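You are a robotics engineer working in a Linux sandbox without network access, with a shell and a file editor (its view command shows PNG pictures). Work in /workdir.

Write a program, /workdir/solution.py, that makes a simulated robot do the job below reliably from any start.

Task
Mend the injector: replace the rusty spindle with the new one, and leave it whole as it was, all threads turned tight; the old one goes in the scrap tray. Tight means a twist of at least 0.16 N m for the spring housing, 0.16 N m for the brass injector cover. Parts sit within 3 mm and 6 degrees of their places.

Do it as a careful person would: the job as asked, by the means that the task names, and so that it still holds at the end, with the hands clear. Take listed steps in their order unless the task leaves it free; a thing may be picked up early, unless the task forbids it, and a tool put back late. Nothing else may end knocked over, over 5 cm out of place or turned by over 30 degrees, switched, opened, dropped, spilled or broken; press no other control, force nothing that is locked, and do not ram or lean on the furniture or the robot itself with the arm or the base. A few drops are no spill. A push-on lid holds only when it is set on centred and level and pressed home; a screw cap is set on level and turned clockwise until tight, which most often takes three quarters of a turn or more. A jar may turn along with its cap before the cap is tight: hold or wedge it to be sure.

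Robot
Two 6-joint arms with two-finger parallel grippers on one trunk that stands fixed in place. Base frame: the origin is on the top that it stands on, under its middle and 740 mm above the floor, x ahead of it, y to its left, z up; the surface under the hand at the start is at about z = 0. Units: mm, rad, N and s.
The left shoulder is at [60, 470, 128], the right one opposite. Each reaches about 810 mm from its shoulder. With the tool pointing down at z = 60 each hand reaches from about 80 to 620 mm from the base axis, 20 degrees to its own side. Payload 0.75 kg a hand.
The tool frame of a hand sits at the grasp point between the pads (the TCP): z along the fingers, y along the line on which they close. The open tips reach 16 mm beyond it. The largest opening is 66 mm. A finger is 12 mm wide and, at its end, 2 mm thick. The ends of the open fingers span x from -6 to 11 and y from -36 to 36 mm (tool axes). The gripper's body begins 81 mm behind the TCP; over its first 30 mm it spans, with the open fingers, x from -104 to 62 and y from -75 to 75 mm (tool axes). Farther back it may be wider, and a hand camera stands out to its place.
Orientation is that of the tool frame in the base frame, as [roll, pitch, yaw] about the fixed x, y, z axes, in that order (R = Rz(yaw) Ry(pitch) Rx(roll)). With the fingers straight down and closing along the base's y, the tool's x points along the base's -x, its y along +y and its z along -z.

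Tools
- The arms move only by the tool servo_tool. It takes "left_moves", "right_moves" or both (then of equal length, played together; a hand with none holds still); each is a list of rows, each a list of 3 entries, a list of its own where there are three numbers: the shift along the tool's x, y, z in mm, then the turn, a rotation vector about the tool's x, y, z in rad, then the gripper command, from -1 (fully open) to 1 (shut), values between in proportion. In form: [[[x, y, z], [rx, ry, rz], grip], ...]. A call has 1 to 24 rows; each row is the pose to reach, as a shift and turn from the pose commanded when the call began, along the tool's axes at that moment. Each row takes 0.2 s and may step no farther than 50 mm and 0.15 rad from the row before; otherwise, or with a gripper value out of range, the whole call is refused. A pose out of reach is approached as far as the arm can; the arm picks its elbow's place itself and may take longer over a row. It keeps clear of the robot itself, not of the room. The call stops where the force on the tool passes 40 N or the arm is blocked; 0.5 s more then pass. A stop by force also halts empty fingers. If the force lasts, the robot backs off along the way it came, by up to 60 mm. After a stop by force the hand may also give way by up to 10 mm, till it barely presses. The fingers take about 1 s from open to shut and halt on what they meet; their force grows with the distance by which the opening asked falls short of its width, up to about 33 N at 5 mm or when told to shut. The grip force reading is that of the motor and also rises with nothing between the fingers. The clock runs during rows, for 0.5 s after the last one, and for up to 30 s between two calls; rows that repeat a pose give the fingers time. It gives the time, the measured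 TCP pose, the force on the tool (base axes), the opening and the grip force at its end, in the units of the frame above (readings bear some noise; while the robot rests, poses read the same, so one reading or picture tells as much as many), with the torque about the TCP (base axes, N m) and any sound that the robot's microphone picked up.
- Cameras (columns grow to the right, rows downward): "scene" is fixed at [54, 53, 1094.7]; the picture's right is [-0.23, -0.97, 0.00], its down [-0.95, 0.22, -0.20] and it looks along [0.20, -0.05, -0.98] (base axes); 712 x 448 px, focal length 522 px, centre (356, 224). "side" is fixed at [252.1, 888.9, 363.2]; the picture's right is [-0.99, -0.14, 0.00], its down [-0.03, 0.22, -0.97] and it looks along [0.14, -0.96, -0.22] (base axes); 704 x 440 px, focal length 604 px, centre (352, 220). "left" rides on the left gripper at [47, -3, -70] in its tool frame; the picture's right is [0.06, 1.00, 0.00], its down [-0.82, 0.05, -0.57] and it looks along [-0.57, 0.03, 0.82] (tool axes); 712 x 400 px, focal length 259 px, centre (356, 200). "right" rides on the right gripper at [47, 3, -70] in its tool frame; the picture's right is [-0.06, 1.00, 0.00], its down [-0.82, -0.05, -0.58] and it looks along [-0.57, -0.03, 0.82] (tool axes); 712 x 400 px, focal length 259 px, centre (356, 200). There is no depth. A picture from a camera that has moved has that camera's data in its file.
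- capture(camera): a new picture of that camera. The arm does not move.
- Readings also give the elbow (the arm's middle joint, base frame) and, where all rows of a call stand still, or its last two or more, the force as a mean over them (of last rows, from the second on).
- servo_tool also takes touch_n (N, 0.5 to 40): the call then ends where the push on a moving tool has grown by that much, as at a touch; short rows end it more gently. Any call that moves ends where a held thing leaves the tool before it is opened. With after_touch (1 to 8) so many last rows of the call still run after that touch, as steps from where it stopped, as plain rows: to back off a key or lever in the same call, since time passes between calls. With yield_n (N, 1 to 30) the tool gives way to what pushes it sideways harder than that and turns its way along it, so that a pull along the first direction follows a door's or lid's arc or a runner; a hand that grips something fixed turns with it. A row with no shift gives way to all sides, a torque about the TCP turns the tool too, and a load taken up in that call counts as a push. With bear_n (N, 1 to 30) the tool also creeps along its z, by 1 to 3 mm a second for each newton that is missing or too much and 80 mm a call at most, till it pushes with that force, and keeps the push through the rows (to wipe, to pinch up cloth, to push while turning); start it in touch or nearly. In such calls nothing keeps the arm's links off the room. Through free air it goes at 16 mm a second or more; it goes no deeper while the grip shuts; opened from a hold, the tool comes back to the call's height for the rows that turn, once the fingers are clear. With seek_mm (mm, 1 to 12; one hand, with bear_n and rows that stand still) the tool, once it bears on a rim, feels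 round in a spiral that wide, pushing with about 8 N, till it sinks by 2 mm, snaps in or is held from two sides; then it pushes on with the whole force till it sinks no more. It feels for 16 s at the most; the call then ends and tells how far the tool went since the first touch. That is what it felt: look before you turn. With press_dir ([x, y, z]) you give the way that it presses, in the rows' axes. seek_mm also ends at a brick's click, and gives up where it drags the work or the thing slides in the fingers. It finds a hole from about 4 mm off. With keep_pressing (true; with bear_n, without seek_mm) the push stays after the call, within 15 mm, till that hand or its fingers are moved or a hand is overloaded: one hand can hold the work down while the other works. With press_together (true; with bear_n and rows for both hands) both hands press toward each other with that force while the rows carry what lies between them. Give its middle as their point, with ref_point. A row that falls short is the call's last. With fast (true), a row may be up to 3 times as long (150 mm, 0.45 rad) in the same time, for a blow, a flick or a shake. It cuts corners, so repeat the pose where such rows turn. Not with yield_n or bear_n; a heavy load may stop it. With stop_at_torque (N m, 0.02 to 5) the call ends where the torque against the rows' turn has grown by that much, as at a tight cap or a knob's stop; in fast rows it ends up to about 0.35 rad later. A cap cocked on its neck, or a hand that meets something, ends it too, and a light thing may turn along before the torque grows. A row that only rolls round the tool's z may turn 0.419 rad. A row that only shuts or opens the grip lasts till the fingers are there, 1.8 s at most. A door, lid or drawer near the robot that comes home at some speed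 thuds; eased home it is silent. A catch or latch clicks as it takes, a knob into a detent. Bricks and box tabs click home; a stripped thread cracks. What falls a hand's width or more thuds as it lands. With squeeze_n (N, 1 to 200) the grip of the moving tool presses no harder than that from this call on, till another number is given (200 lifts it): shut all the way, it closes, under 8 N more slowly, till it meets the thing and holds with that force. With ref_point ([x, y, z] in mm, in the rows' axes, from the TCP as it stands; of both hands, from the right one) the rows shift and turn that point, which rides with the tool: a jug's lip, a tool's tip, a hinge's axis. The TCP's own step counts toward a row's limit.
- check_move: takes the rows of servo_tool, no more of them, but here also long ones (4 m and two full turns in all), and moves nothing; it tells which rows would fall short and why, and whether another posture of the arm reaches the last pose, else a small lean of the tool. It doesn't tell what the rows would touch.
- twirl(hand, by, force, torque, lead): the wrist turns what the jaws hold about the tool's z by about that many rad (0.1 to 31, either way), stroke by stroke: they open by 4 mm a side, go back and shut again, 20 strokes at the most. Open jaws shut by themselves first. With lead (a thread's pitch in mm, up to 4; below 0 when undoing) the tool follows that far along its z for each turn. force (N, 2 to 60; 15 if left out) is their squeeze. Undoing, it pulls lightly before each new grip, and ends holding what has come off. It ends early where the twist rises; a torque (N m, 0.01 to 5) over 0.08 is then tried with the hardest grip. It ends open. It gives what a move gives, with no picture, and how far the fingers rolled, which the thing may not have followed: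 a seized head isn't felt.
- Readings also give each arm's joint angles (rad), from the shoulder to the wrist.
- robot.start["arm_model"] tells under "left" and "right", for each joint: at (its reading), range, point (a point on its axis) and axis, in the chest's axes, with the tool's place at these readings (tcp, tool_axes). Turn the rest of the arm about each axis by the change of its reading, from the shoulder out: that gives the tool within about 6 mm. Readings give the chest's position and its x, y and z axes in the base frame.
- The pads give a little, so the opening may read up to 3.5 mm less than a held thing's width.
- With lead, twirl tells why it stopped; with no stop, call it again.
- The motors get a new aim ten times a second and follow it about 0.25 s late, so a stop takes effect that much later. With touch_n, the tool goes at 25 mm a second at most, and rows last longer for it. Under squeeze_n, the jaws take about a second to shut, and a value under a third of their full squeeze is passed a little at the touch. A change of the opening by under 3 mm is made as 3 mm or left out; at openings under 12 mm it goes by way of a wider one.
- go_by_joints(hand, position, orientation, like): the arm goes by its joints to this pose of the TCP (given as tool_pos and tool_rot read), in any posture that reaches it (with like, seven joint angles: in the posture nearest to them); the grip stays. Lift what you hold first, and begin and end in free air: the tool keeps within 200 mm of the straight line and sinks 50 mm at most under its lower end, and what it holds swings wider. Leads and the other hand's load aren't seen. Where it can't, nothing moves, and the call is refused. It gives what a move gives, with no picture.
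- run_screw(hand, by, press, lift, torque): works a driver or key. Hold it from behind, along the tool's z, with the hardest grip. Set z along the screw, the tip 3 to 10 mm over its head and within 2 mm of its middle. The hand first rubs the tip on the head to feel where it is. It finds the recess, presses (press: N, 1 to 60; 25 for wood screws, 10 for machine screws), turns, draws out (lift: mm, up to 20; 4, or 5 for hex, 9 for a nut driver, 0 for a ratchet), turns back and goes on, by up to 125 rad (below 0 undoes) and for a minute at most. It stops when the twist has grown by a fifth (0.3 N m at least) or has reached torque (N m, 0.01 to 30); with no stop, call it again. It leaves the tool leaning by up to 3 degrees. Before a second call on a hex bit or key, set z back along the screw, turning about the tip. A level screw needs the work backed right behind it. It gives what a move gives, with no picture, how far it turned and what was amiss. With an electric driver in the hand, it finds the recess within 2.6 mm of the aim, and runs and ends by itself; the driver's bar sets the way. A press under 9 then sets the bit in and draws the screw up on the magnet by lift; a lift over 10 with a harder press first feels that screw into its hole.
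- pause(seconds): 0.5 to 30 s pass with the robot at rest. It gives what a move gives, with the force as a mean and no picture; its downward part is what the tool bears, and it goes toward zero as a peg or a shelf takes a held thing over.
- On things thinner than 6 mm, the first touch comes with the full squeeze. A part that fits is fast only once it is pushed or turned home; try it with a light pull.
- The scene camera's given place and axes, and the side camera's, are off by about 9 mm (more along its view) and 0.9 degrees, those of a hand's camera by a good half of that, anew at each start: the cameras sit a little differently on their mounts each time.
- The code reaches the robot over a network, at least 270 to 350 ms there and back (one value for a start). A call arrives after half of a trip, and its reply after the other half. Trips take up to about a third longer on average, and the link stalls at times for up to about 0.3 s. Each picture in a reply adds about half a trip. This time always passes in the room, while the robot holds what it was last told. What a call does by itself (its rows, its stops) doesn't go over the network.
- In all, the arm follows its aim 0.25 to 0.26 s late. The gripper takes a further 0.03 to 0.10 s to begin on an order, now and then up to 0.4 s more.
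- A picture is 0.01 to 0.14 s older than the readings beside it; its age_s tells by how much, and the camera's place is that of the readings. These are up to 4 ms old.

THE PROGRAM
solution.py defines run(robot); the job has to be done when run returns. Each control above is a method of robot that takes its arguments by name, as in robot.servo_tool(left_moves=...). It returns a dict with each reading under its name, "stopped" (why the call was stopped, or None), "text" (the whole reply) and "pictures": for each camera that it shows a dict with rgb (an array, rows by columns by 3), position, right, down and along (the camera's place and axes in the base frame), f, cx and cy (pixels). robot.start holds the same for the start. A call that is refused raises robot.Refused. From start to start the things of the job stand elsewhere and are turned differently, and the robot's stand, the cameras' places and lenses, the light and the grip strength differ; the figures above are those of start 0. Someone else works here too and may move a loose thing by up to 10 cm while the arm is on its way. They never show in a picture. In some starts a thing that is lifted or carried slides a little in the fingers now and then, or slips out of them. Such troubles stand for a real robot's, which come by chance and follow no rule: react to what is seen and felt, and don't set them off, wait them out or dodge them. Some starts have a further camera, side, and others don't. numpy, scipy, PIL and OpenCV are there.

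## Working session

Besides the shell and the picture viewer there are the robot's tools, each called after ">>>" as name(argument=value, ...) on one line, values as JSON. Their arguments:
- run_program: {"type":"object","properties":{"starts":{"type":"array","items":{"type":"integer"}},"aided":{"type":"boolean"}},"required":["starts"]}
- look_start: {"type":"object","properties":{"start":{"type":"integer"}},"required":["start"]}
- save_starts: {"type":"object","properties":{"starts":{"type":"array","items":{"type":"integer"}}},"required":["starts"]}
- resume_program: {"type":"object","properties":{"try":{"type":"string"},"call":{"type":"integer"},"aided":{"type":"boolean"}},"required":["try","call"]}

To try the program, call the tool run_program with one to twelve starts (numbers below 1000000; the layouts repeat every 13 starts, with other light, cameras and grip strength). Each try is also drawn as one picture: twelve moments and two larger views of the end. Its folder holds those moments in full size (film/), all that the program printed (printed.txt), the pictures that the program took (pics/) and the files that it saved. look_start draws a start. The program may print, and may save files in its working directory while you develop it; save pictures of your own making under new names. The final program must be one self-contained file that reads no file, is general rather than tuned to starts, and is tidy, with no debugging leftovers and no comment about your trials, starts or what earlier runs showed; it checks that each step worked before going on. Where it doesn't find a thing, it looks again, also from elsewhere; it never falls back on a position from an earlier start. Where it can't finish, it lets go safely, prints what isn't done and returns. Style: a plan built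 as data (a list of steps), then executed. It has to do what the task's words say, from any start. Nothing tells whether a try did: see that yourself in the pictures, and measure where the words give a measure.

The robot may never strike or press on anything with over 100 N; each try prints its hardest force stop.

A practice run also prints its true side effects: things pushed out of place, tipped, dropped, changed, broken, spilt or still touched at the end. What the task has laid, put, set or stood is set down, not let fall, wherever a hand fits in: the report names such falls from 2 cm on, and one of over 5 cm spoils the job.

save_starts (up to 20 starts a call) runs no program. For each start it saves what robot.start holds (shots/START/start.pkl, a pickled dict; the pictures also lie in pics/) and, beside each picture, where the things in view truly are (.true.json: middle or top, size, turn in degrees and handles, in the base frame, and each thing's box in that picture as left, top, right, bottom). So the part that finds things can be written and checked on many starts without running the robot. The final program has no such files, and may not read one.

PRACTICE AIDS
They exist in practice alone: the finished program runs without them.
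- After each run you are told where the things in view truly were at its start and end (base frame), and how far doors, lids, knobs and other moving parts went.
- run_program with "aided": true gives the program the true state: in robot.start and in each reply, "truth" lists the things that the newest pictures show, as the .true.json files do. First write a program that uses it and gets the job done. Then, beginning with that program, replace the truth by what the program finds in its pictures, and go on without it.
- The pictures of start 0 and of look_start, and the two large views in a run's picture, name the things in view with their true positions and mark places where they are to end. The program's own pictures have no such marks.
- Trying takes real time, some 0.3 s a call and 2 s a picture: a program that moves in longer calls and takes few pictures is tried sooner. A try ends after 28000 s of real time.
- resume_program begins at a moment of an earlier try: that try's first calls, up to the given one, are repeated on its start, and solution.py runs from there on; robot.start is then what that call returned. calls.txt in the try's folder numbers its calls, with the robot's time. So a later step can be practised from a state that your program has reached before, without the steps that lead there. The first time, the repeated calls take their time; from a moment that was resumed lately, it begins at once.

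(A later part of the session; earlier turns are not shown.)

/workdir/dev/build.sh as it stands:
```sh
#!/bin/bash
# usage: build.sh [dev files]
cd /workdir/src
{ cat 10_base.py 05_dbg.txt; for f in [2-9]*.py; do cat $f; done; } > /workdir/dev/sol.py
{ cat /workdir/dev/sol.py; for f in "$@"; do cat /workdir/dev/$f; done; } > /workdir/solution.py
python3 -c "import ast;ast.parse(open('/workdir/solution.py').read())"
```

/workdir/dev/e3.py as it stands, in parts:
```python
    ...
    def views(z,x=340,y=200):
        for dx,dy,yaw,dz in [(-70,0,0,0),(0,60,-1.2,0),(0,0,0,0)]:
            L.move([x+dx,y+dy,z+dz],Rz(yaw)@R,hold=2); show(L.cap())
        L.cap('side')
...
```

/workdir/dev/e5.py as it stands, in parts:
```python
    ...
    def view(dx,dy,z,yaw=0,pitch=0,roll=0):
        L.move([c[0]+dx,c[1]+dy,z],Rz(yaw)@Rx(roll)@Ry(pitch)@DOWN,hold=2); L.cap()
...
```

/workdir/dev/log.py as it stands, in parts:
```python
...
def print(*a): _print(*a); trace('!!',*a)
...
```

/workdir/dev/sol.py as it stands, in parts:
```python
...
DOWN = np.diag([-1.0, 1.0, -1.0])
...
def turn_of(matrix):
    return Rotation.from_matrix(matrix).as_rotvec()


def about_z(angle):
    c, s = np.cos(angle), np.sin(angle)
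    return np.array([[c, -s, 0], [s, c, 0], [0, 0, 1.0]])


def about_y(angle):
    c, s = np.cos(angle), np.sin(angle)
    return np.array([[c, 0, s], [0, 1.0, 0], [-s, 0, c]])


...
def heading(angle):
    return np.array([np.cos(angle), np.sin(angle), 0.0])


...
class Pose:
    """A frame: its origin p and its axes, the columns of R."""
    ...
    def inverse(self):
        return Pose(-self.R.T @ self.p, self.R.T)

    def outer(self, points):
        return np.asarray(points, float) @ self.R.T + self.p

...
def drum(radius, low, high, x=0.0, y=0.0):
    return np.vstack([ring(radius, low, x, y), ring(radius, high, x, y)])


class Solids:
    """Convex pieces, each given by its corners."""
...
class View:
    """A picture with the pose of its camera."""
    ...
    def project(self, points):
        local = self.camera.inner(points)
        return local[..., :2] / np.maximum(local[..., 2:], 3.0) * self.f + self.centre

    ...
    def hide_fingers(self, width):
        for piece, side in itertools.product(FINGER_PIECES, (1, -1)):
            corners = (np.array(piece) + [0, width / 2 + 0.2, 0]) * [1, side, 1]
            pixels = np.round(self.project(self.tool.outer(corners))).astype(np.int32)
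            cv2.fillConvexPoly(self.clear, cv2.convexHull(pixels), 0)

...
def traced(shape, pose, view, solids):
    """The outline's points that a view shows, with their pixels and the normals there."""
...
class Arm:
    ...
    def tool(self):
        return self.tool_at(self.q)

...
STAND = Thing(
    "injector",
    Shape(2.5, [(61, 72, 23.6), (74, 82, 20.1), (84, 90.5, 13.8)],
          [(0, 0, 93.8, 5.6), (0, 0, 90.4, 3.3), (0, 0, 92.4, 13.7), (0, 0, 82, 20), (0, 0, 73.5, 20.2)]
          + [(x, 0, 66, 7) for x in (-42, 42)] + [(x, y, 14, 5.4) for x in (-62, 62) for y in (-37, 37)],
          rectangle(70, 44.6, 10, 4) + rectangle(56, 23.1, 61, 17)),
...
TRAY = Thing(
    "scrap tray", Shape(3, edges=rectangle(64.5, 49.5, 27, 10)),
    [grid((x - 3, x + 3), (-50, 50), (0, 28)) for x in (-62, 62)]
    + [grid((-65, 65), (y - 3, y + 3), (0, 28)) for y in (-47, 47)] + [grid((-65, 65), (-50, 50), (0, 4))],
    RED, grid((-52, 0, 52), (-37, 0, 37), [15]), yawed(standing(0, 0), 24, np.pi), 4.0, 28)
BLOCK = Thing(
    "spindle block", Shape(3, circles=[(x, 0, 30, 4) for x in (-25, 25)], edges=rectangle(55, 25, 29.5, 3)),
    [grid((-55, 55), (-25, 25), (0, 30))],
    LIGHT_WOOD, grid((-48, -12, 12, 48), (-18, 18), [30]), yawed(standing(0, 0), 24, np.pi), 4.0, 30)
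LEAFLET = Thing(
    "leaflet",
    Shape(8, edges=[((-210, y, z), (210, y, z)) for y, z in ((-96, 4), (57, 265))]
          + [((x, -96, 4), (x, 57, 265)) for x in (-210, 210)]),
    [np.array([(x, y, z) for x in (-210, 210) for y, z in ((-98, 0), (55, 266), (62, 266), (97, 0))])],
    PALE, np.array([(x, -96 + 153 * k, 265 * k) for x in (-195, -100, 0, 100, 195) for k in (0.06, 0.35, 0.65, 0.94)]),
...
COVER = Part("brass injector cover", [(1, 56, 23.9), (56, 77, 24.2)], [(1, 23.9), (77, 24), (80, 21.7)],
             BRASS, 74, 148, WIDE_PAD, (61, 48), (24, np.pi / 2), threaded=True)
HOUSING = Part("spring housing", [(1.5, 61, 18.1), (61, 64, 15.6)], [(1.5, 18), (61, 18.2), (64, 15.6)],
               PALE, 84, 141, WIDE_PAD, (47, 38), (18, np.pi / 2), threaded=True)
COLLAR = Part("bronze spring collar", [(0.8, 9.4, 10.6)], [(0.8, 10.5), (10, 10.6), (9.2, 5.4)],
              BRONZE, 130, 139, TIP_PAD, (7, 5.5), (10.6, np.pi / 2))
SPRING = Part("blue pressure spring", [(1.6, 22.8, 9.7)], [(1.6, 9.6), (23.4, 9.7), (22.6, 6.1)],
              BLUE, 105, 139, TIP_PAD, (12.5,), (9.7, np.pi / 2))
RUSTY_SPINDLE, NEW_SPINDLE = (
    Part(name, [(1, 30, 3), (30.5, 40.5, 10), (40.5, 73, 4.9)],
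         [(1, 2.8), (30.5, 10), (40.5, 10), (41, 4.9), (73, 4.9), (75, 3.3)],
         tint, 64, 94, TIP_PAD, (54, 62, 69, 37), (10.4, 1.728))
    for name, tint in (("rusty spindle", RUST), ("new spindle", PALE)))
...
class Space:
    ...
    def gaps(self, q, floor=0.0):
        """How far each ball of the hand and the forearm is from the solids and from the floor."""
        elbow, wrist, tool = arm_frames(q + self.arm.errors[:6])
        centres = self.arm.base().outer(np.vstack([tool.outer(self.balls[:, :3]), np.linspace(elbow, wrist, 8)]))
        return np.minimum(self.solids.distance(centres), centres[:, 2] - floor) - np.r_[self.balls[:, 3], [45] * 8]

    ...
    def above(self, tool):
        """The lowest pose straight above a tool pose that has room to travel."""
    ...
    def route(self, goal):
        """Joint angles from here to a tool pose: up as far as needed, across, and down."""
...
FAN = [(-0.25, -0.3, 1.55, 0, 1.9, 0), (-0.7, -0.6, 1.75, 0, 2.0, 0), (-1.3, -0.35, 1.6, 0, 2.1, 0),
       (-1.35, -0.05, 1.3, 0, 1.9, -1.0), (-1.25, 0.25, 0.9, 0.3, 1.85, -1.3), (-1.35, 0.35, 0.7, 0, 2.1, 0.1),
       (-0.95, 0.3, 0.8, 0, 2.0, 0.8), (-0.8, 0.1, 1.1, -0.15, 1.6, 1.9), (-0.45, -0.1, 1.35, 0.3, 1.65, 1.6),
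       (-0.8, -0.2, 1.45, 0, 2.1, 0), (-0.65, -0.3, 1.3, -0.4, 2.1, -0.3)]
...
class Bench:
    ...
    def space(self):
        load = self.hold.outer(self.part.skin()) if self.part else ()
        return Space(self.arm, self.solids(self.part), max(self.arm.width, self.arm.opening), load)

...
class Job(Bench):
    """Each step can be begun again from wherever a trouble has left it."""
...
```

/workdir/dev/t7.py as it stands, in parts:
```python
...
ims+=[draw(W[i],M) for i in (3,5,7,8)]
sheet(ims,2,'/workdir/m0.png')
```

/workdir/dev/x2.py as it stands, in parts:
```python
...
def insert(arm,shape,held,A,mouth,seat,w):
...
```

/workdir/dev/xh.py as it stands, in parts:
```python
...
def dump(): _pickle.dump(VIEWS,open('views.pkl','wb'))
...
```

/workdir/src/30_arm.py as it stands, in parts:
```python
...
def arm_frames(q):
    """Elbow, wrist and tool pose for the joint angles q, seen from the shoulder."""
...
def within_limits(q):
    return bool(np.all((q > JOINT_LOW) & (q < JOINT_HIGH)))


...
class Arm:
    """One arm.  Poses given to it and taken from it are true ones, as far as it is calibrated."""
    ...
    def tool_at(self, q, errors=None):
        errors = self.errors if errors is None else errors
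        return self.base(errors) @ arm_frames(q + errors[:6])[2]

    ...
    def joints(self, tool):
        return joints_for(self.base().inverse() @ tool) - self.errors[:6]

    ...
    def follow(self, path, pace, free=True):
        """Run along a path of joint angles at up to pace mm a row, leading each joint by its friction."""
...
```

>>> run_program(starts=[0], aided=true)

```text
start 0: the program ran to its end; ended at 562 s after 268 calls; force stops 1, the hardest at 44 N; side effects: none; picture: runs/013_start0/film.png
truly, at the start (base frame, mm): new spindle middle [286.0, 129.0, 38.0], turned 158.0 degrees; brass injector cover middle [340.0, 200.0, 114.0], turned -90.0 degrees; scrap tray top [430.0, -20.0, 4.0], turned -90.0 degrees; leaflet middle [664.0, 179.0, 133.0], turned -107.0 degrees
truly, at the end (base frame, mm): new spindle middle [286.0, 129.0, 38.0], turned 158.0 degrees; blue pressure spring middle [450.0, 358.0, 13.0], turned -60.0 degrees; bronze spring collar middle [241.0, 351.0, 6.0], turned -76.0 degrees; spring housing middle [342.0, 359.0, 32.0], turned -38.0 degrees; brass injector cover middle [478.0, 239.0, 40.0], turned -51.0 degrees; rusty spindle middle [428.0, -15.0, 14.0], turned 172.0 degrees; scrap tray top [430.0, -20.0, 4.0], turned -90.0 degrees; scrap tray middle [430.0, -20.0, 14.0], turned -90.0 degrees; spindle block middle [310.0, 0.0, 15.0], turned -90.0 degrees; leaflet middle [664.0, 179.0, 133.0], turned -107.0 degrees; carton middle [740.0, -290.0, 45.0], turned -90.0 degrees
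Trouble in the step 'lay the rusty spindle in the scrap tray': there is no clear way for the left arm
Trouble in the step 'lay the rusty spindle in the scrap tray': there is no clear way for the left arm
Trouble in the step 'lay the rusty spindle in the scrap tray': there is no clear way for the left arm
Trouble in the step 'lay the rusty spindle in the scrap tray': there is no clear way for the left arm
Trouble in the step 'lay the rusty spindle in the scrap tray': there is no clear way for the left arm
Trouble in the step 'lay the rusty spindle in the scrap tray': there is no clear way for the left arm
Not done: lay the rusty spindle in the scrap tray; fit the new spindle; fit the spring; fit the collar; fit the spring housing; tighten the spring housing; fit the cover; tighten the cover; withdraw the hand
```

```bash
cd /workdir && cut -c1-260 runs/013_start0/log.txt | grep -v '\[view' | head -190
```

```text
== survey the bench 0 0.00
calibrate 55 3347 0.35 [ -0.1    7.63  -4.6   38.47 -10.14   9.6    8.17   4.02   1.64   2.41  -3.93   4.97   1.2   -4.85   0.     0.  ]
search leaflet [(array([637.,  82., 133.]), 0.55, 0.52), (array([697., 289., 133.]), 0.59, 0.55), (array([667., 189., 134.]), 0.86, 0.81)]
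search scrap tray [(array([410., -27.,  14.]), 0.47, 0.45), (array([437., -13.,  13.]), 0.81, 0.78), (array([441., -15.,  10.]), 0.86, 0.83)]
search brass injector cover [(array([ 635., -116.,  114.]), 0.26, 0.25), (array([ 665., -147.,  115.]), 0.31, 0.29), (array([346., 206., 115.]), 0.74, 0.72)]
search injector [(array([346., 206.,  47.]), 0.66, 0.65), (array([346., 206.,  47.]), 0.66, 0.65), (array([346., 206.,  47.]), 0.66, 0.65)]
search spindle block [(array([319.,  38.,  16.]), 0.44, 0.42), (array([320., -27.,  16.]), 0.46, 0.45), (array([319.,   6.,  16.]), 0.83, 0.81)]
calibrate 181 8760 0.46 [ -0.06   6.87  -4.04  38.41 -10.11   9.65   8.45   3.4    1.63   2.59  -3.94   5.06   2.26  -4.07   0.     0.  ]
refit leaflet [667.17 188.74   0.42] [ 0.21 -0.1  -1.03] 0.83 1081
refit scrap tray [439.26 -14.53  -3.11] [-1.55  0.42  1.01] 0.83 1679
refit brass injector cover [346.22 205.67  74.53] [-0.17  0.04 -0.34] 0.68 3371
refit injector [345.8  205.74   0.45] [-0.48 -0.09  0.19] 0.62 4447
refit spindle block [318.51   5.96   0.67] [-0.34  0.13 -0.62] 0.82 1812
search new spindle [(array([-197.,  435.,   10.]), 0.32, 0.25), (array([701., 401.,  10.]), 0.65, 0.52), (array([292., 134.,  38.]), 0.6, 0.6)]
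== find the new spindle 0 89.80
== unscrew the cover and set it aside 0 89.80
refit brass injector cover [345.85 205.46  73.91] [-0.37 -0.21 -0.62] 0.77 684
refit brass injector cover [346.11 205.32  73.7 ] [ 0.26 -0.15 -0.22] 0.81 228
refit brass injector cover [346.33 205.41  73.84] [0.22 0.1  0.14] 0.72 208
closed brass injector cover 47.20 | true [  0.   0. 114.] tilt 0
stroke 2.99 None 0.06 [345.62 204.96 136.18]
closed brass injector cover 47.50 | true [  0.   0. 115.] tilt 0
stroke 5.98 None 0.12 [345.62 204.64 135.8 ]
closed brass injector cover 47.00 | true [  0.   0. 116.] tilt 0
stroke 8.96 None 0.09 [346.41 205.26 135.4 ]
closed brass injector cover 47.00 | true [  0.   0. 116.] tilt 0
stroke 11.95 None 0.08 [346.22 205.26 135.3 ]
closed brass injector cover 47.50 | true [  0.   0. 117.] tilt 0
stroke 14.94 None 0.06 [345.52 204.64 134.89]
closed brass injector cover 46.50 | true [  0.   0. 118.] tilt 0
stroke 17.92 None 0.07 [345.62 204.95 134.89]
closed brass injector cover 47.50 | true [  0.   0. 118.] tilt 0
stroke 20.91 None 0.04 [345.52 205.05 134.49]
   ~moved 204.00 brass injector cover [340.0, 200.0, 119.0] -> [339.0, 201.0, 131.0] 1 tool [344.97 205.79 146.83]
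pull [-0.56  0.74 12.34]
measure brass injector cover [-1.11  0.56 56.57] [ 0.18 -0.19 -0.  ] [0.7, 0.69] 147
measure brass injector cover [-0.98  0.64 56.62] [-0.03  0.13  0.  ] [0.73, 0.73] 148
measure brass injector cover [-0.99  0.66 56.47] [-0.1  -0.05 -0.  ] [0.68, 0.68] 146
down brass injector cover [-0.71  0.24 -1.06] | true [138.  39.  40.] tilt 0
refit brass injector cover [484.67 246.06  -1.89] [-0.41  0.19 -1.89] 0.80 228
== unscrew the spring housing and set it aside 0 227.70
refit spring housing [345.9  205.68  84.31] [ 0.1  -0.06  0.31] 0.66 693
refit spring housing [346.21 205.84  84.15] [ 0.31  0.16 -0.16] 0.72 231
refit spring housing [346.28 205.83  84.1 ] [ 0.07 -0.01 -0.05] 0.71 220
closed spring housing 35.00 | true [  0.   0. 116.] tilt 0
stroke 2.99 None 0.09 [344.62 203.87 134.03]
closed spring housing 35.20 | true [  0.   0. 117.] tilt 0
stroke 5.99 None 0.10 [345.52 204.57 134.35]
closed spring housing 35.00 | true [  0.   0. 118.] tilt 0
stroke 8.98 None 0.03 [345.82 204.77 134.47]
closed spring housing 35.00 | true [  0.   0. 118.] tilt 0
stroke 11.97 None 0.06 [345.72 204.46 134.06]
closed spring housing 35.20 | true [  0.   0. 119.] tilt 0
stroke 14.96 None 0.05 [346.02 204.88 133.96]
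closed spring housing 34.80 | true [  0.   0. 120.] tilt 0
stroke 17.95 None 0.07 [345.22 204.38 133.73]
closed spring housing 35.20 | true [  0.   0. 120.] tilt 0
stroke 20.94 None 0.03 [345.72 203.95 133.76]
   ~moved 330.90 spring housing [340.0, 200.0, 121.0] -> [341.0, 201.0, 135.0] 2 tool [346.25 205.83 148.11]
pull [ 0.53  1.87 14.34]
measure spring housing [-1.66  1.   45.75] [-0.25 -0.41  0.  ] [0.69, 0.72] 138
measure spring housing [-1.43  0.84 45.46] [ 0.   -0.09  0.  ] [0.78, 0.78] 136
measure spring housing [-1.31  0.73 45.07] [ 0.08 -0.13 -0.  ] [0.78, 0.78] 133
down spring housing [ 1.08 -0.69 -0.28] | true [  2. 159.  32.] tilt 0
refit spring housing [346.72 365.05  -0.12] [-0.25  0.03 -0.12] 0.74 232
== set the collar aside 0 351.40
refit bronze spring collar [345.61 205.43 130.17] [-0.19 -0.31  0.17] 0.78 467
  way 7 0.00 8.57
refit bronze spring collar [346.54 205.51 128.84] [ 0.93  0.08 -1.34] 0.86 156
refit bronze spring collar [346.8  205.07 128.79] [ 0.25 -0.44 -0.05] 0.85 155
closed bronze spring collar 19.50 | true [  1.   0. 136.] tilt 1
measure bronze spring collar [ 3.09  0.86 17.32] [ 0.09 -0.64  0.  ] [0.78, 0.77] 106
measure bronze spring collar [ 3.07  0.88 17.42] [-0.21 -0.09  0.  ] [0.85, 0.85] 107
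measure bronze spring collar [ 3.25  0.79 17.1 ] [ 0.1   0.17 -0.  ] [0.79, 0.8] 105
down bronze spring collar [-0.05  0.06 -0.88] | true [-99. 151.   6.] tilt 0
   ~reply 404.10 stopped in row 1 (left hand): the force on the tool passed its limit at 44 N (the readings are from after the stop); the commanded pose is now the measured one ['stops so far: 1, the hardest at 44 N', 'stopped in row 1 (left hand): the force o
refit bronze spring collar [244.77 355.6   -0.38] [-0.97 -0.21 -0.38] 0.89 155
== set the spring aside 0 407.90
refit blue pressure spring [346.24 205.94 105.14] [0.44 0.2  0.14] 0.78 559
  way 12.50 0.00 6.42
refit blue pressure spring [346.76 206.31 104.87] [ 0.52  0.37 -0.27] 0.81 186
refit blue pressure spring [346.74 206.08 104.09] [-0.02 -0.23 -0.78] 0.83 179
closed blue pressure spring 18.20 | true [  1.   1. 118.] tilt 0
measure blue pressure spring [ 2.11  0.69 22.12] [ 1.08 -0.4   0.  ] [0.79, 0.74] 136
measure blue pressure spring [ 1.54  0.99 22.74] [-0.85 -0.31 -0.  ] [0.81, 0.69] 139
measure blue pressure spring [ 1.53  1.19 22.8 ] [ 0.01  0.16 -0.  ] [0.8, 0.8] 142
down blue pressure spring [ 0.13 -0.67 -2.3 ] | true [110. 158.  13.] tilt 1
refit blue pressure spring [454.26 364.74   0.05] [-1.71 -0.4   0.05] 0.92 196
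== lay the rusty spindle in the scrap tray 0 468.90
  way 54 -0.30 8.29
  way 54 0.15 7.74
  way 54 -0.45 7.04
  way 54 0.30 6.56
  way 54 0.45 6.13
refit rusty spindle [345.94 205.94  64.48] [0.14 0.2  0.48] 0.81 788
  way 54 -0.30 8.25
  way 54 0.15 7.70
  way 54 -0.45 6.99
  way 54 0.30 6.52
  way 54 0.45 6.09
refit rusty spindle [346.09 206.5   64.34] [ 0.15  0.56 -0.14] 0.77 235
refit rusty spindle [345.93 206.35  64.22] [-0.16 -0.15 -0.12] 0.79 223
closed rusty spindle 8.50 | true [  0.   0. 102.] tilt 0
measure rusty spindle [-21.53   0.91  58.55] [-0.3  -0.84 -0.  ] [0.75, 0.58] 86
refit scrap tray [439.07 -13.85  -2.64] [-0.19  0.68  0.47] 0.89 367
measure rusty spindle [-20.98   1.15  57.78] [-0.07 -0.22 -0.  ] [0.76, 0.77] 86
measure rusty spindle [-21.3    2.19  59.8 ] [-0.76  0.82  0.  ] [0.67, 0.68] 81
down rusty spindle [ 0.15  0.5  -3.95] | true [  89. -219.   16.] tilt 76
   ~moved 547.50 rusty spindle [429.0, -19.0, 16.0] -> [428.0, -15.0, 14.0] 98 tool [438.23   8.48  28.09]
!! Trouble in the step 'lay the rusty spindle in the scrap tray': there is no clear way for the left arm
== lay the rusty spindle in the scrap tray 1 561.00
  way 54 0.90 12.71
  way 54 -1.50 12.40
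!! Trouble in the step 'lay the rusty spindle in the scrap tray': there is no clear way for the left arm
== lay the rusty spindle in the scrap tray 2 561.00
  way 54 0.90 12.71
  way 54 -1.50 12.40
!! Trouble in the step 'lay the rusty spindle in the scrap tray': there is no clear way for the left arm
== lay the rusty spindle in the scrap tray 3 561.00
  way 54 0.90 12.71
  way 54 -1.50 12.40
!! Trouble in the step 'lay the rusty spindle in the scrap tray': there is no clear way for the left arm
== lay the rusty spindle in the scrap tray 4 561.00
  way 54 0.90 12.71
  way 54 -1.50 12.40
!! Trouble in the step 'lay the rusty spindle in the scrap tray': there is no clear way for the left arm
== lay the rusty spindle in the scrap tray 5 561.00
  way 54 0.90 12.71
  way 54 -1.50 12.40
!! Trouble in the step 'lay the rusty spindle in the scrap tray': there is no clear way for the left arm
!! Not done: lay the rusty spindle in the scrap tray; fit the new spindle; fit the spring; fit the collar; fit the spring housing; tighten the spring housing; fit the cover; tighten the cover; withdraw the hand
end 561.00 181.49
```

View /workdir/runs/013_start0/film.png

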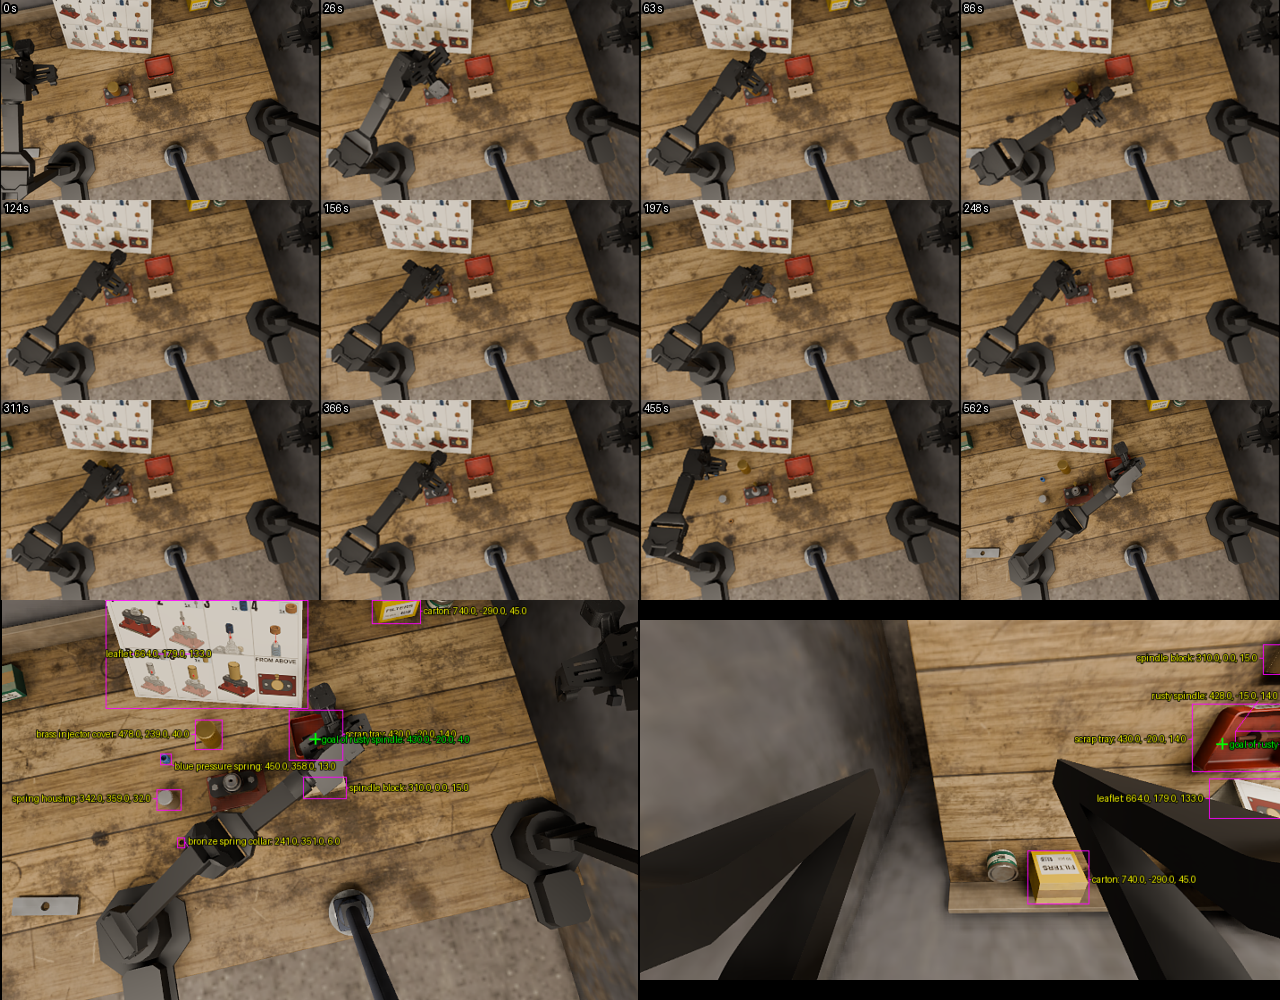

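```bash
cd /workdir && grep -n -B3 -A3 '404\.' runs/013_start0/calls.txt | cut -c1-400 | head -30; tail -8 runs/013_start0/calls.txt | cut -c1-300; ls runs/013_start0; cat > dev/t0.py <<'EOF'
import sys,pickle,time,numpy as np,cv2
sys.path.insert(0,'/workdir/dev')
from sol import *
import sol
class A: pass
THINGS={t.name:t for t in (STAND,TRAY,BLOCK,LEAFLET,COVER,HOUSING,COLLAR,SPRING,RUSTY_SPINDLE,NEW_SPINDLE)}
def mkview(d):
    rgb=d['rgb'] if d['rgb'].ndim==3 else cv2.imdecode(d['rgb'],1)
    v=View(dict(rgb=rgb,f=d['f'],cx=rgb.shape[1]/2,cy=rgb.shape[0]/2),Pose(*d['cam']))
    v.tool=Pose(*d['tool']); v.hide_fingers(d['w']); v.tag=d['tag']; v.truth=d['truth']; v.w=d['w']; v.q=d['q']; v.d=d
    v.arm=A(); v.arm.wood=d.get('wood'); v.poses={THINGS[n]:Pose(*p) for n,p in (d.get('poses') or {}).items()}
    return v
def rundir(run):
    import glob
    return run if '/' in run else '/workdir/runs/'+run
def load(run,sel=None):
    D=pickle.load(open(rundir(run)+'/views.pkl','rb'))
    return [mkview(d) for d in (D if sel is None else [D[i] for i in sel])]
class FakeRobot:
    def __init__(s): s.start=pickle.load(open('/workdir/shots/0/start.pkl','rb'))
def jobat(v):
    j=Job(FakeRobot()); j.arm=[a for a in j.arms if a.side==v.d['side']][0]
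    j.arm.errors=v.d['errors']; j.arm.wood=v.d['wood']; j.arm.q=v.q; j.poses=dict(v.poses); j.arm.width=j.arm.opening=v.w
    if v.d['held']: j.part=THINGS[v.d['held'][0]]; j.hold=Pose(*v.d['held'][1:]); j.width=v.w+1
    return j
NOTHING=Solids([drum(1,-900,-890)])
def crop(view,items,centre,half=60,sc=4,flip=True):
    c=np.round(view.project(np.array(centre,float))).astype(int)
    M=np.array([[sc,0,-(c[0]-half)*sc],[0,sc,-(c[1]-half)*sc]],float)
    im=cv2.warpAffine(view.rgb[...,::-1].copy(),M,(int(2*half*sc),int(2*half*sc)),flags=cv2.INTER_CUBIC)
    for k,(s,p) in enumerate(items):
        _,px,_=traced(getattr(s,'shape',s),p,view,NOTHING)
        for u in px@M[:,:2].T+M[:,2]: cv2.circle(im,(int(round(u[0])),int(round(u[1]))),1,[(0,255,0),(255,0,255),(255,255,0),(0,0,255)][k%4],-1)
    return im[::-1,::-1].copy() if flip else im
def whole(view,overlay=True):
    im=view.rgb[...,::-1].copy()
    P=dict(view.poses)
    if view.d.get('held'): P[THINGS[view.d['held'][0]]]=view.tool@Pose(*view.d['held'][1:])
    if overlay:
        for t,p in P.items():
            S=Solids([drum(1,-900,-890)]+[pp.outer(c) for tt,pp in P.items() if tt is not t for c in tt.pieces])
            for u in traced(t.shape,p,view,S)[1][::2]: im[int(round(u[1])),int(round(u[0]))]=(0,255,0)
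    return im[::-1,::-1].copy()
def sheet(ims,cols,out='/workdir/m0.png'):
    ims=list(ims)
    while len(ims)%cols: ims.append(np.zeros_like(ims[0]))
    cv2.imwrite(out,np.vstack([np.hstack(ims[i:i+cols]) for i in range(0,len(ims),cols)]))
def label(im,t):
    cv2.putText(im,str(t),(4,14),0,0.45,(0,255,255),1); return im
EOF
cat > dev/show.py <<'EOF'
from t0 import *
ids=[int(a) for a in sys.argv[2:]]
V=load(sys.argv[1],ids)
sheet([label(whole(v),f'{i} {v.tag} {v.d["clock"]}') for i,v in zip(ids,V)],2 if len(V)<7 else 3)
EOF
cd dev && python3 - <<'EOF'
from t0 import *
V=load('013_start0'); print(len(V))
for i,v in enumerate(V): print(i,v.tag[:20],v.q,v.tool.p)
EOF
```

```text
190-190 399.2 s servo_tool
191-191 400.5 s servo_tool
192-192 402.9 s servo_tool
193:193 404.1 s servo_tool
194-194 407.9 s servo_tool
195-195 408.3 s capture
196-196 410.2 s servo_tool
261 547.5 s servo_tool
262 551.1 s servo_tool
263 552.2 s servo_tool
264 554.0 s servo_tool
265 557.3 s servo_tool
266 557.6 s capture
267 561.0 s servo_tool
268 561.4 s capture
calls.txt
film
film.png
log.txt
pics
printed.txt
solution.py
views.pkl
70
0 survey the bench [-0.25 -0.31  1.55  0.    1.91 -0.01] [305.64 413.6  330.43]
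1 survey the bench [-0.71 -0.62  1.76  0.    2.   -0.  ] [178.61 376.52 333.42]
2 survey the bench [-1.32 -0.35  1.61  0.    2.1  -0.01] [116.16 279.18 327.56]
3 survey the bench [-1.34 -0.16  1.41  0.    1.98 -0.64] [130.24 195.67 327.29]
4 survey the bench [-1.25  0.26  0.89  0.31  1.86 -1.3 ] [259.64  78.44 337.16]
5 survey the bench [-1.34  0.36  0.68  0.02  2.1  -0.01] [167.    57.84 337.22]
6 survey the bench [-0.95  0.31  0.8  -0.    1.99  0.79] [312.95 124.47 328.7 ]
7 survey the bench [-0.8   0.09  1.12 -0.16  1.59  1.9 ] [347.31 140.53 341.59]
8 survey the bench [-0.44 -0.11  1.36  0.29  1.64  1.61] [412.65 374.91 346.44]
9 survey the bench [-0.81 -0.21  1.46  0.01  2.1  -0.01] [232.16 299.29 333.97]
10 survey the bench [-0.65 -0.31  1.3  -0.39  2.11 -0.3 ] [198.14 287.13 406.42]
11 survey the bench [-0.9   0.63  0.8   0.17  2.13 -2.67] [361.63 144.1  196.7 ]
12 survey the bench [-1.34  0.54  1.14  0.58  2.   -2.27] [257.    97.77 183.87]
13 survey the bench [-1.34  0.54  1.14  0.58  2.   -2.27] [256.93  97.85 184.06]
14 survey the bench [-0.74  0.1   1.54 -0.05  1.51  0.04] [346.76 205.7  196.97]
15 survey the bench [ 0.23 -0.44  2.39 -0.99  1.32  1.85] [302.95 364.78 191.97]
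16 survey the bench [-0.07  0.59  1.09 -0.77  2.04  2.14] [463.53 323.8  187.54]
17 survey the bench [-0.54  0.58  0.92 -0.29  2.05  2.52] [411.98 205.74 187.06]
18 survey the bench [-0.39 -0.08  2.02 -0.04  1.19  0.12] [355.39 345.94 125.41]
19 survey the bench [-1.12  0.05  1.85 -0.02  1.23 -0.09] [221.27 145.97 125.09]
20 survey the bench [-0.71  0.65  0.96 -0.04  1.55  0.06] [459.68 125.25 116.24]
21 unscrew the cover an [-0.74  0.1   1.58 -0.04  1.47  1.86] [345.13 206.78 186.23]
22 unscrew the cover an [-0.74  0.1   1.58 -0.04  1.48  0.04] [344.91 206.64 188.61]
23 unscrew the cover an [-0.74  0.1   1.57 -0.04  1.48 -2.59] [345.74 205.75 190.31]
24 unscrew the cover an [-0.75  0.1   1.62 -0.04  1.43  0.03] [345.22 204.72 174.95]
25 unscrew the cover an [-0.75  0.13  1.71 -0.04  1.31  0.03] [344.73 205.46 136.88]
26 unscrew the cover an [-0.74  0.12  1.41 -0.04  1.67 -1.5 ] [345.07 206.59 229.19]
27 unscrew the cover an [-0.48  0.43  1.2  -0.04  1.52  0.02] [485.51 245.54 159.4 ]
28 unscrew the cover an [-0.49  0.49  1.4  -0.04  1.27  0.03] [483.68 244.98  69.72]
29 unscrew the cover an [-0.49  0.45  1.31 -0.04  1.39  0.02] [484.76 245.63 115.11]
30 unscrew the spring h [-0.75  0.09  1.58 -0.04  1.47  1.86] [345.1  205.79 189.71]
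31 unscrew the spring h [-0.75  0.09  1.59 -0.04  1.46  0.04] [344.56 205.67 186.87]
32 unscrew the spring h [-0.74  0.09  1.59 -0.04  1.46 -2.59] [345.17 207.21 187.39]
33 unscrew the spring h [-0.75  0.11  1.63 -0.04  1.41  0.03] [344.46 205.3  166.45]
34 unscrew the spring h [-0.75  0.12  1.71 -0.04  1.3   0.03] [346.72 205.53 138.44]
35 unscrew the spring h [-0.74  0.12  1.49 -0.04  1.58 -1.5 ] [346.55 206.46 204.16]
36 unscrew the spring h [-0.34 -0.15  2.02 -0.06  1.28 -0.09] [342.88 364.12 144.45]
37 unscrew the spring h [-0.35 -0.01  2.18 -0.05  0.99 -0.09] [344.13 365.44  59.47]
38 unscrew the spring h [-0.34 -0.11  2.07 -0.05  1.19 -0.09] [346.46 365.75 118.31]
39 set the collar aside [-0.74  0.11  1.6  -0.04  1.44 -2.58] [347.65 207.18 178.13]
40 set the collar aside [-0.75  0.11  1.61 -0.04  1.44  0.02] [345.49 205.27 177.32]
41 set the collar aside [-0.75  0.1   1.61 -0.04  1.44  1.87] [344.83 206.3  176.93]
42 set the collar aside [-0.75  0.13  1.64 -0.04  1.4   0.03] [346.43 204.06 158.17]
43 set the collar aside [-0.75  0.13  1.67 -0.04  1.35  0.03] [347.81 203.35 151.58]
44 set the collar aside [-0.74  0.13  1.59 -0.04  1.44  0.02] [348.67 202.56 173.86]
45 set the collar aside [-0.56 -0.4   2.35 -0.04  1.2  -0.05] [246.43 352.49 116.76]
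46 set the collar aside [-0.55 -0.21  2.5  -0.05  0.85 -0.04] [249.96 351.11  34.73]
47 set the collar aside [-0.54 -0.4   2.34 -0.03  1.21 -0.03] [250.05 358.87 119.11]
48 set the spring aside [-0.75  0.11  1.64 -0.04  1.41 -2.59] [345.04 205.59 165.02]
49 set the spring aside [-0.75  0.12  1.64 -0.04  1.4   0.04] [346.14 205.58 164.82]
50 set the spring aside [-0.75  0.11  1.64 -0.04  1.4   1.87] [344.69 206.26 164.33]
51 set the spring aside [-0.74  0.14  1.67 -0.04  1.36  0.03] [348.08 205.08 144.79]
52 set the spring aside [-0.74  0.14  1.71 -0.04  1.29  0.03] [348.59 204.05 132.59]
53 set the spring aside [-0.75  0.12  1.59 -0.04  1.45  0.03] [348.18 203.22 176.6 ]
54 set the spring aside [-0.27  0.22  1.65 -0.03  1.29 -0.02] [456.75 363.16 120.06]
55 set the spring aside [-0.26  0.33  1.77 -0.04  1.06 -0.01] [457.27 364.69  37.97]
56 set the spring aside [-0.26  0.23  1.65 -0.04  1.29 -0.02] [455.59 363.93 117.15]
57 lay the rusty spindl [-0.75  0.1   1.62 -0.03  1.42 -2.58] [346.69 207.74 175.84]
58 lay the rusty spindl [-0.75  0.1   1.61 -0.04  1.43  0.03] [345.32 204.65 178.5 ]
59 lay the rusty spindl [-0.75  0.1   1.61 -0.04  1.43  1.86] [345.79 205.45 177.47]
60 lay the rusty spindl [-0.75  0.46  1.24 -0.02  1.92  0.02] [350.96 200.56 152.27]
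61 lay the rusty spindl [-0.75  0.45  1.31 -0.02  1.83  0.03] [350.22 201.28 131.46]
62 lay the rusty spindl [-0.75  0.45  1.18 -0.03  1.99  0.02] [349.9  201.36 175.63]
63 lay the rusty spindl [-0.69  0.69  0.83 -0.45  1.44  1.15] [454.11  43.63 154.37]
64 lay the rusty spindl [-0.94  0.41  1.34  0.04  0.96 -0.19] [397.76  27.87 144.22]
65 lay the rusty spindl [-1.12  0.67  0.86  0.37  1.41 -1.17] [378.54 -15.25 156.76]
66 lay the rusty spindl [-0.71  0.55  1.25 -0.73  0.94  1.17] [438.78   6.61 136.38]
67 lay the rusty spindl [-0.72  0.67  1.35 -0.86  0.78  1.36] [437.53   4.96  46.5 ]
68 lay the rusty spindl [-0.94  0.47  1.31  0.05  0.91 -0.19] [409.64  17.2  123.28]
69 lay the rusty spindl [-1.11  0.95  0.48  0.4   1.63 -1.35] [397.64 -24.36 114.27]
```

```bash
cd /workdir/dev && python3 - <<'EOF'
from t0 import *
for r in (1,2,5):
    D=pickle.load(open(f'/workdir/runs/012_start{r}/views.pkl','rb'))
    print(np.array([d['q'] for d in D[:11]])-FAN)
V=load('013_start0',[2,12,69])
j=jobat(V[0]); a=j.arm
path=j.space().route(a.tool_at(np.array(FAN[3])))
print(path)
j=jobat(V[2]); sp=j.space(); print(sp.gaps(j.arm.q,80).min(), sp.above(j.arm.tool).p, j.arm.tool.p)
EOF
grep -n 'reply' ../runs/013_start0/log.txt; head -30 ../runs/013_start0/calls.txt
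```

```text
[[-0.   -0.   -0.01  0.    0.    0.  ]
 [ 0.   -0.02  0.01  0.   -0.    0.  ]
 [-0.01 -0.01  0.01 -0.   -0.   -0.01]
 [ 0.01 -0.12  0.12  0.    0.07  0.36]
 [-0.    0.02 -0.02 -0.    0.01 -0.  ]
 [ 0.01 -0.    0.02  0.03 -0.03 -0.15]
 [ 0.    0.01 -0.   -0.01  0.    0.  ]
 [ 0.    0.   -0.01 -0.01  0.01  0.01]
 [ 0.02 -0.01  0.01 -0.02 -0.    0.02]
 [-0.   -0.01  0.01  0.01 -0.01 -0.  ]
 [-0.01 -0.02  0.02  0.01 -0.   -0.01]]
[[ 0.    0.01 -0.02  0.    0.01  0.  ]
 [-0.01 -0.02 -0.   -0.    0.02 -0.01]
 [-0.    0.   -0.    0.01 -0.   -0.  ]
 [ 0.01 -0.1   0.09  0.    0.07  0.34]
 [ 0.    0.    0.01  0.    0.    0.  ]
 [ 0.01  0.    0.    0.04 -0.02 -0.15]
 [ 0.    0.02 -0.01 -0.01  0.01 -0.  ]
 [ 0.   -0.01  0.01 -0.01 -0.    0.  ]
 [ 0.02 -0.01  0.02 -0.02 -0.01  0.01]
 [-0.   -0.01  0.01  0.   -0.   -0.01]
 [-0.01 -0.01 -0.    0.    0.01 -0.01]]
[[-0.01 -0.01  0.    0.   -0.   -0.  ]
 [-0.   -0.03  0.01  0.01 -0.    0.01]
 [-0.02 -0.02  0.01  0.01 -0.   -0.02]
 [ 0.01 -0.12  0.12  0.    0.09  0.41]
 [-0.    0.01 -0.    0.   -0.   -0.  ]
 [ 0.01 -0.    0.01  0.03 -0.02 -0.11]
 [ 0.01  0.    0.02 -0.01 -0.01  0.01]
 [ 0.01 -0.    0.01 -0.01 -0.    0.01]
 [ 0.02 -0.01  0.01 -0.02 -0.01  0.01]
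 [ 0.   -0.01  0.01  0.   -0.   -0.  ]
 [-0.   -0.01  0.01  0.01 -0.   -0.  ]]
[[-1.32 -0.35  1.61  0.    2.1  -0.01]
 [-1.32 -0.35  1.61  0.    2.1  -0.01]
 [-1.32 -0.34  1.59  0.    2.09 -0.07]
 [-1.32 -0.32  1.57  0.    2.08 -0.12]
 [-1.32 -0.3   1.56  0.    2.07 -0.17]
 [-1.32 -0.29  1.54  0.    2.06 -0.22]
 [-1.32 -0.27  1.53  0.    2.05 -0.27]
 [-1.33 -0.26  1.51  0.    2.04 -0.32]
 [-1.33 -0.24  1.49  0.    2.03 -0.38]
 [-1.33 -0.22  1.48  0.    2.02 -0.43]
 [-1.33 -0.21  1.46  0.    2.01 -0.48]
 [-1.33 -0.19  1.45  0.    2.   -0.53]
 [-1.34 -0.18  1.43  0.    1.99 -0.58]
 [-1.34 -0.16  1.41  0.    1.98 -0.64]
 [-1.34 -0.15  1.4   0.    1.96 -0.69]
 [-1.34 -0.13  1.38  0.    1.95 -0.74]
 [-1.34 -0.11  1.36  0.    1.94 -0.79]
 [-1.34 -0.1   1.35  0.    1.93 -0.84]
 [-1.35 -0.08  1.33  0.    1.92 -0.9 ]
 [-1.35 -0.07  1.32  0.    1.91 -0.95]
 [-1.35 -0.05  1.3   0.    1.9  -1.  ]
 [-1.35 -0.05  1.3   0.    1.9  -1.  ]]
15.321027846147956 [397.64 -24.36 114.27] [397.64 -24.36 114.27]
123:   ~reply 404.10 stopped in row 1 (left hand): the force on the tool passed its limit at 44 N (the readings are from after the stop); the commanded pose is now the measured one ['stops so far: 1, the hardest at 44 N', 'stopped in row 1 (left hand): the force on the tool passed its limit at 44 N (the readings are from after the stop); the commanded pose is now the measured one']
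1 0.9 s servo_tool
2 2.8 s servo_tool
3 3.1 s capture
4 5.5 s servo_tool
5 5.8 s capture
6 8.3 s servo_tool
7 8.7 s capture
8 11.3 s servo_tool
9 11.6 s capture
10 14.9 s servo_tool
11 15.2 s capture
12 19.6 s servo_tool
13 19.9 s capture
14 22.3 s servo_tool
15 22.6 s capture
16 26.0 s servo_tool
17 26.3 s capture
18 29.5 s servo_tool
19 29.9 s capture
20 33.6 s servo_tool
21 34.0 s capture
22 36.4 s servo_tool
23 36.7 s capture
24 48.9 s servo_tool
25 52.3 s servo_tool
26 52.6 s capture
27 55.6 s servo_tool
28 55.9 s capture
29 57.1 s servo_tool
30 57.4 s capture
```

```bash
cd /workdir && cat > dev/x4.py <<'EOF'

def run(robot):
    arm=Arm(robot,'left')
    def mv(q):
        arm.follow(np.linspace(arm.q,q,12)[1:],32); print(arm.q-q, [l for l in arm.reply['text'].split('\n') if not l.startswith(('right','chest','left','clock'))], list(arm.reply.keys())[-4:])
    def chk(q):
        o=arm_frames(arm.q+arm.lag)[2].inverse()
        P=[o@arm_frames(x)[2] for x in np.linspace(arm.q,q,9)[1:]]
        r=robot.check_move(left_moves=[[p.p.tolist(),turn_of(p.R).tolist(),-1] for p in P])
        print('CHECK',q,r['text'],[k for k in r])
    for q in FAN[:6]:
        q=np.array(q,float); chk(q); mv(q)
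    q=np.array([-0.9,0.63,0.8,0.17,2.1,-2.67]); mv(np.array([-0.9,0.2,0.9,0.17,2.0,-2.67])); 
    chk(np.array([-1.34,0.54,1.14,0.58,2.,-2.27])); chk(np.array([-1.5,0.54,1.14,0.68,2.,-2.1])); chk(np.array([-1.5,0.54,1.14,0.0,1.5,0]))
EOF
dev/build.sh x4.py
```

```text
(no output)
```

>>> run_program(starts=[0])

```text
start 0: the program ran to its end; ended at 28 s after 17 calls; force stops 0; side effects: none; picture: runs/014_start0/film.png
truly, at the start (base frame, mm): new spindle middle [286.0, 129.0, 38.0], turned 158.0 degrees; brass injector cover middle [340.0, 200.0, 114.0], turned -90.0 degrees; scrap tray top [430.0, -20.0, 4.0], turned -90.0 degrees; leaflet middle [664.0, 179.0, 133.0], turned -107.0 degrees
truly, at the end (base frame, mm): new spindle middle [286.0, 129.0, 38.0], turned 158.0 degrees; brass injector cover middle [340.0, 200.0, 114.0], turned -90.0 degrees; scrap tray top [430.0, -20.0, 4.0], turned -90.0 degrees; spindle block middle [310.0, 0.0, 15.0], turned -90.0 degrees; scrap tray middle [430.0, -20.0, 14.0], turned -90.0 degrees; leaflet middle [664.0, 179.0, 133.0], turned -107.0 degrees

[-0.02 -0.02  0.    0.    0.   -0.01] [] ["left joints allow a turn about the tool's z of", 'chest position', 'chest axes', 'pictures']
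CHECK [-1.3  -0.35  1.6   0.    2.1   0.  ] every row is in reach ['stopped', 'text', 'every row is in reach', 'pictures']
[-0.01 -0.01  0.02  0.   -0.01 -0.  ] [] ["left joints allow a turn about the tool's z of", 'chest position', 'chest axes', 'pictures']
CHECK [-1.35 -0.05  1.3   0.    1.9  -1.  ] left hand would fall short: row 7, 8 (row 7: the arm would meet the robot's body; short by 10.0 mm and 0.07 rad; no clear posture reaches the last pose from here; it does with the tool turned by [-0.244, 0.087, 0.0] rad about the base axes) ['stopped', 'text', 'left hand would fall short', 'pictures']
[ 0.01 -0.08  0.09 -0.    0.06  0.3 ] [] ["left joints allow a turn about the tool's z of", 'chest position', 'chest axes', 'pictures']
CHECK [-1.25  0.25  0.9   0.3   1.85 -1.3 ] every row is in reach ['stopped', 'text', 'every row is in reach', 'pictures']
[ 0.    0.01 -0.03  0.    0.01  0.  ] [] ["left joints allow a turn about the tool's z of", 'chest position', 'chest axes', 'pictures']
CHECK [-1.35  0.35  0.7   0.    2.1   0.1 ] left hand would fall short: row 8 (row 8: the arm would meet the robot's body; short by 9.0 mm and 0.157 rad; no clear posture reaches the last pose from here; it does with the tool turned by [-0.262, -0.035, 0.0] rad about the base axes) ['stopped', 'text', 'left hand would fall short', 'pictures']
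[ 0.01  0.    0.01  0.03 -0.02 -0.14] [] ["left joints allow a turn about the tool's z of", 'chest position', 'chest axes', 'pictures']
[ 0.   -0.01  0.01 -0.   -0.    0.  ] [] ["left joints allow a turn about the tool's z of", 'chest position', 'chest axes', 'pictures']
CHECK [-1.34  0.54  1.14  0.58  2.   -2.27] every row is in reach ['stopped', 'text', 'every row is in reach', 'pictures']
CHECK [-1.5   0.54  1.14  0.68  2.   -2.1 ] left hand would fall short: row 7, 8 (row 7: the arm would meet the robot's body; short by 30.0 mm and 0.192 rad; no clear posture reaches the last pose from here) ['stopped', 'text', 'left hand would fall short', 'pictures']
CHECK [-1.5   0.54  1.14  0.    1.5   0.  ] left hand would fall short: row 6, 7, 8 (row 6: the arm would meet the robot's body; short by 5.0 mm and 0.035 rad; no clear posture reaches the last pose from here; it does with the tool turned by [-0.035, 0.524, 0.017] rad about the base axes) ['stopped', 'text', 'left hand would fall short', 'pictures']
```

```bash
cd /workdir && cat > dev/x5.py <<'EOF'
import re
def run(robot):
    arm=Arm(robot,'left'); out=[]
    arm.follow(np.linspace(arm.q,[-0.9,0.1,1.2,0,1.8,0],12)[1:],32)
    o=arm_frames(arm.q+arm.lag)[2].inverse()
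    rng=np.random.default_rng(0)
    for k in range(420):
        z=rng.choice([15,60,130,130,180,250,330]); b=rng.uniform(-0.3,2.0); yaw=rng.uniform(-np.pi,np.pi); lean=rng.choice([0,0,0,-0.5,0.5,-0.9,0.9])
        R=about_z(yaw)@about_y(lean)@DOWN
        T=[Pose(heading(b)*r+[0,0,z],R) for r in np.arange(280,50,-12)]
        Q=[arm.joints(t) for t in T]
        n=0
        while n<len(Q) and within_limits(Q[n]): n+=1
        if n<6: continue
        T=T[:n]; Q=Q[:n]
        pre=list(np.linspace(arm.q,Q[0],5)[1:-1])
        P=[o@arm_frames(x)[2] for x in pre+Q]
        try: r=robot.check_move(left_moves=[[p.p.tolist(),turn_of(p.R).tolist(),-1] for p in P])
        except robot.Refused as e: print(e); continue
        out.append((pre,Q,r['text']))
    _pickle.dump(out,open('probe.pkl','wb')); print(len(out))
EOF
dev/build.sh x5.py
```

```text
(no output)
```

>>> run_program(starts=[0], aided=true)

```text
start 0: the program ran to its end; ended at 108 s after 333 calls; force stops 0; side effects: none; picture: runs/015_start0/film.png
truly, at the start (base frame, mm): new spindle middle [286.0, 129.0, 38.0], turned 158.0 degrees; brass injector cover middle [340.0, 200.0, 114.0], turned -90.0 degrees; scrap tray top [430.0, -20.0, 4.0], turned -90.0 degrees; leaflet middle [664.0, 179.0, 133.0], turned -107.0 degrees
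truly, at the end (base frame, mm): new spindle middle [286.0, 129.0, 38.0], turned 158.0 degrees; brass injector cover middle [340.0, 200.0, 114.0], turned -90.0 degrees; scrap tray top [430.0, -20.0, 4.0], turned -90.0 degrees; spindle block middle [310.0, 0.0, 15.0], turned -90.0 degrees; scrap tray middle [430.0, -20.0, 14.0], turned -90.0 degrees; leaflet middle [664.0, 179.0, 133.0], turned -107.0 degrees
332
```

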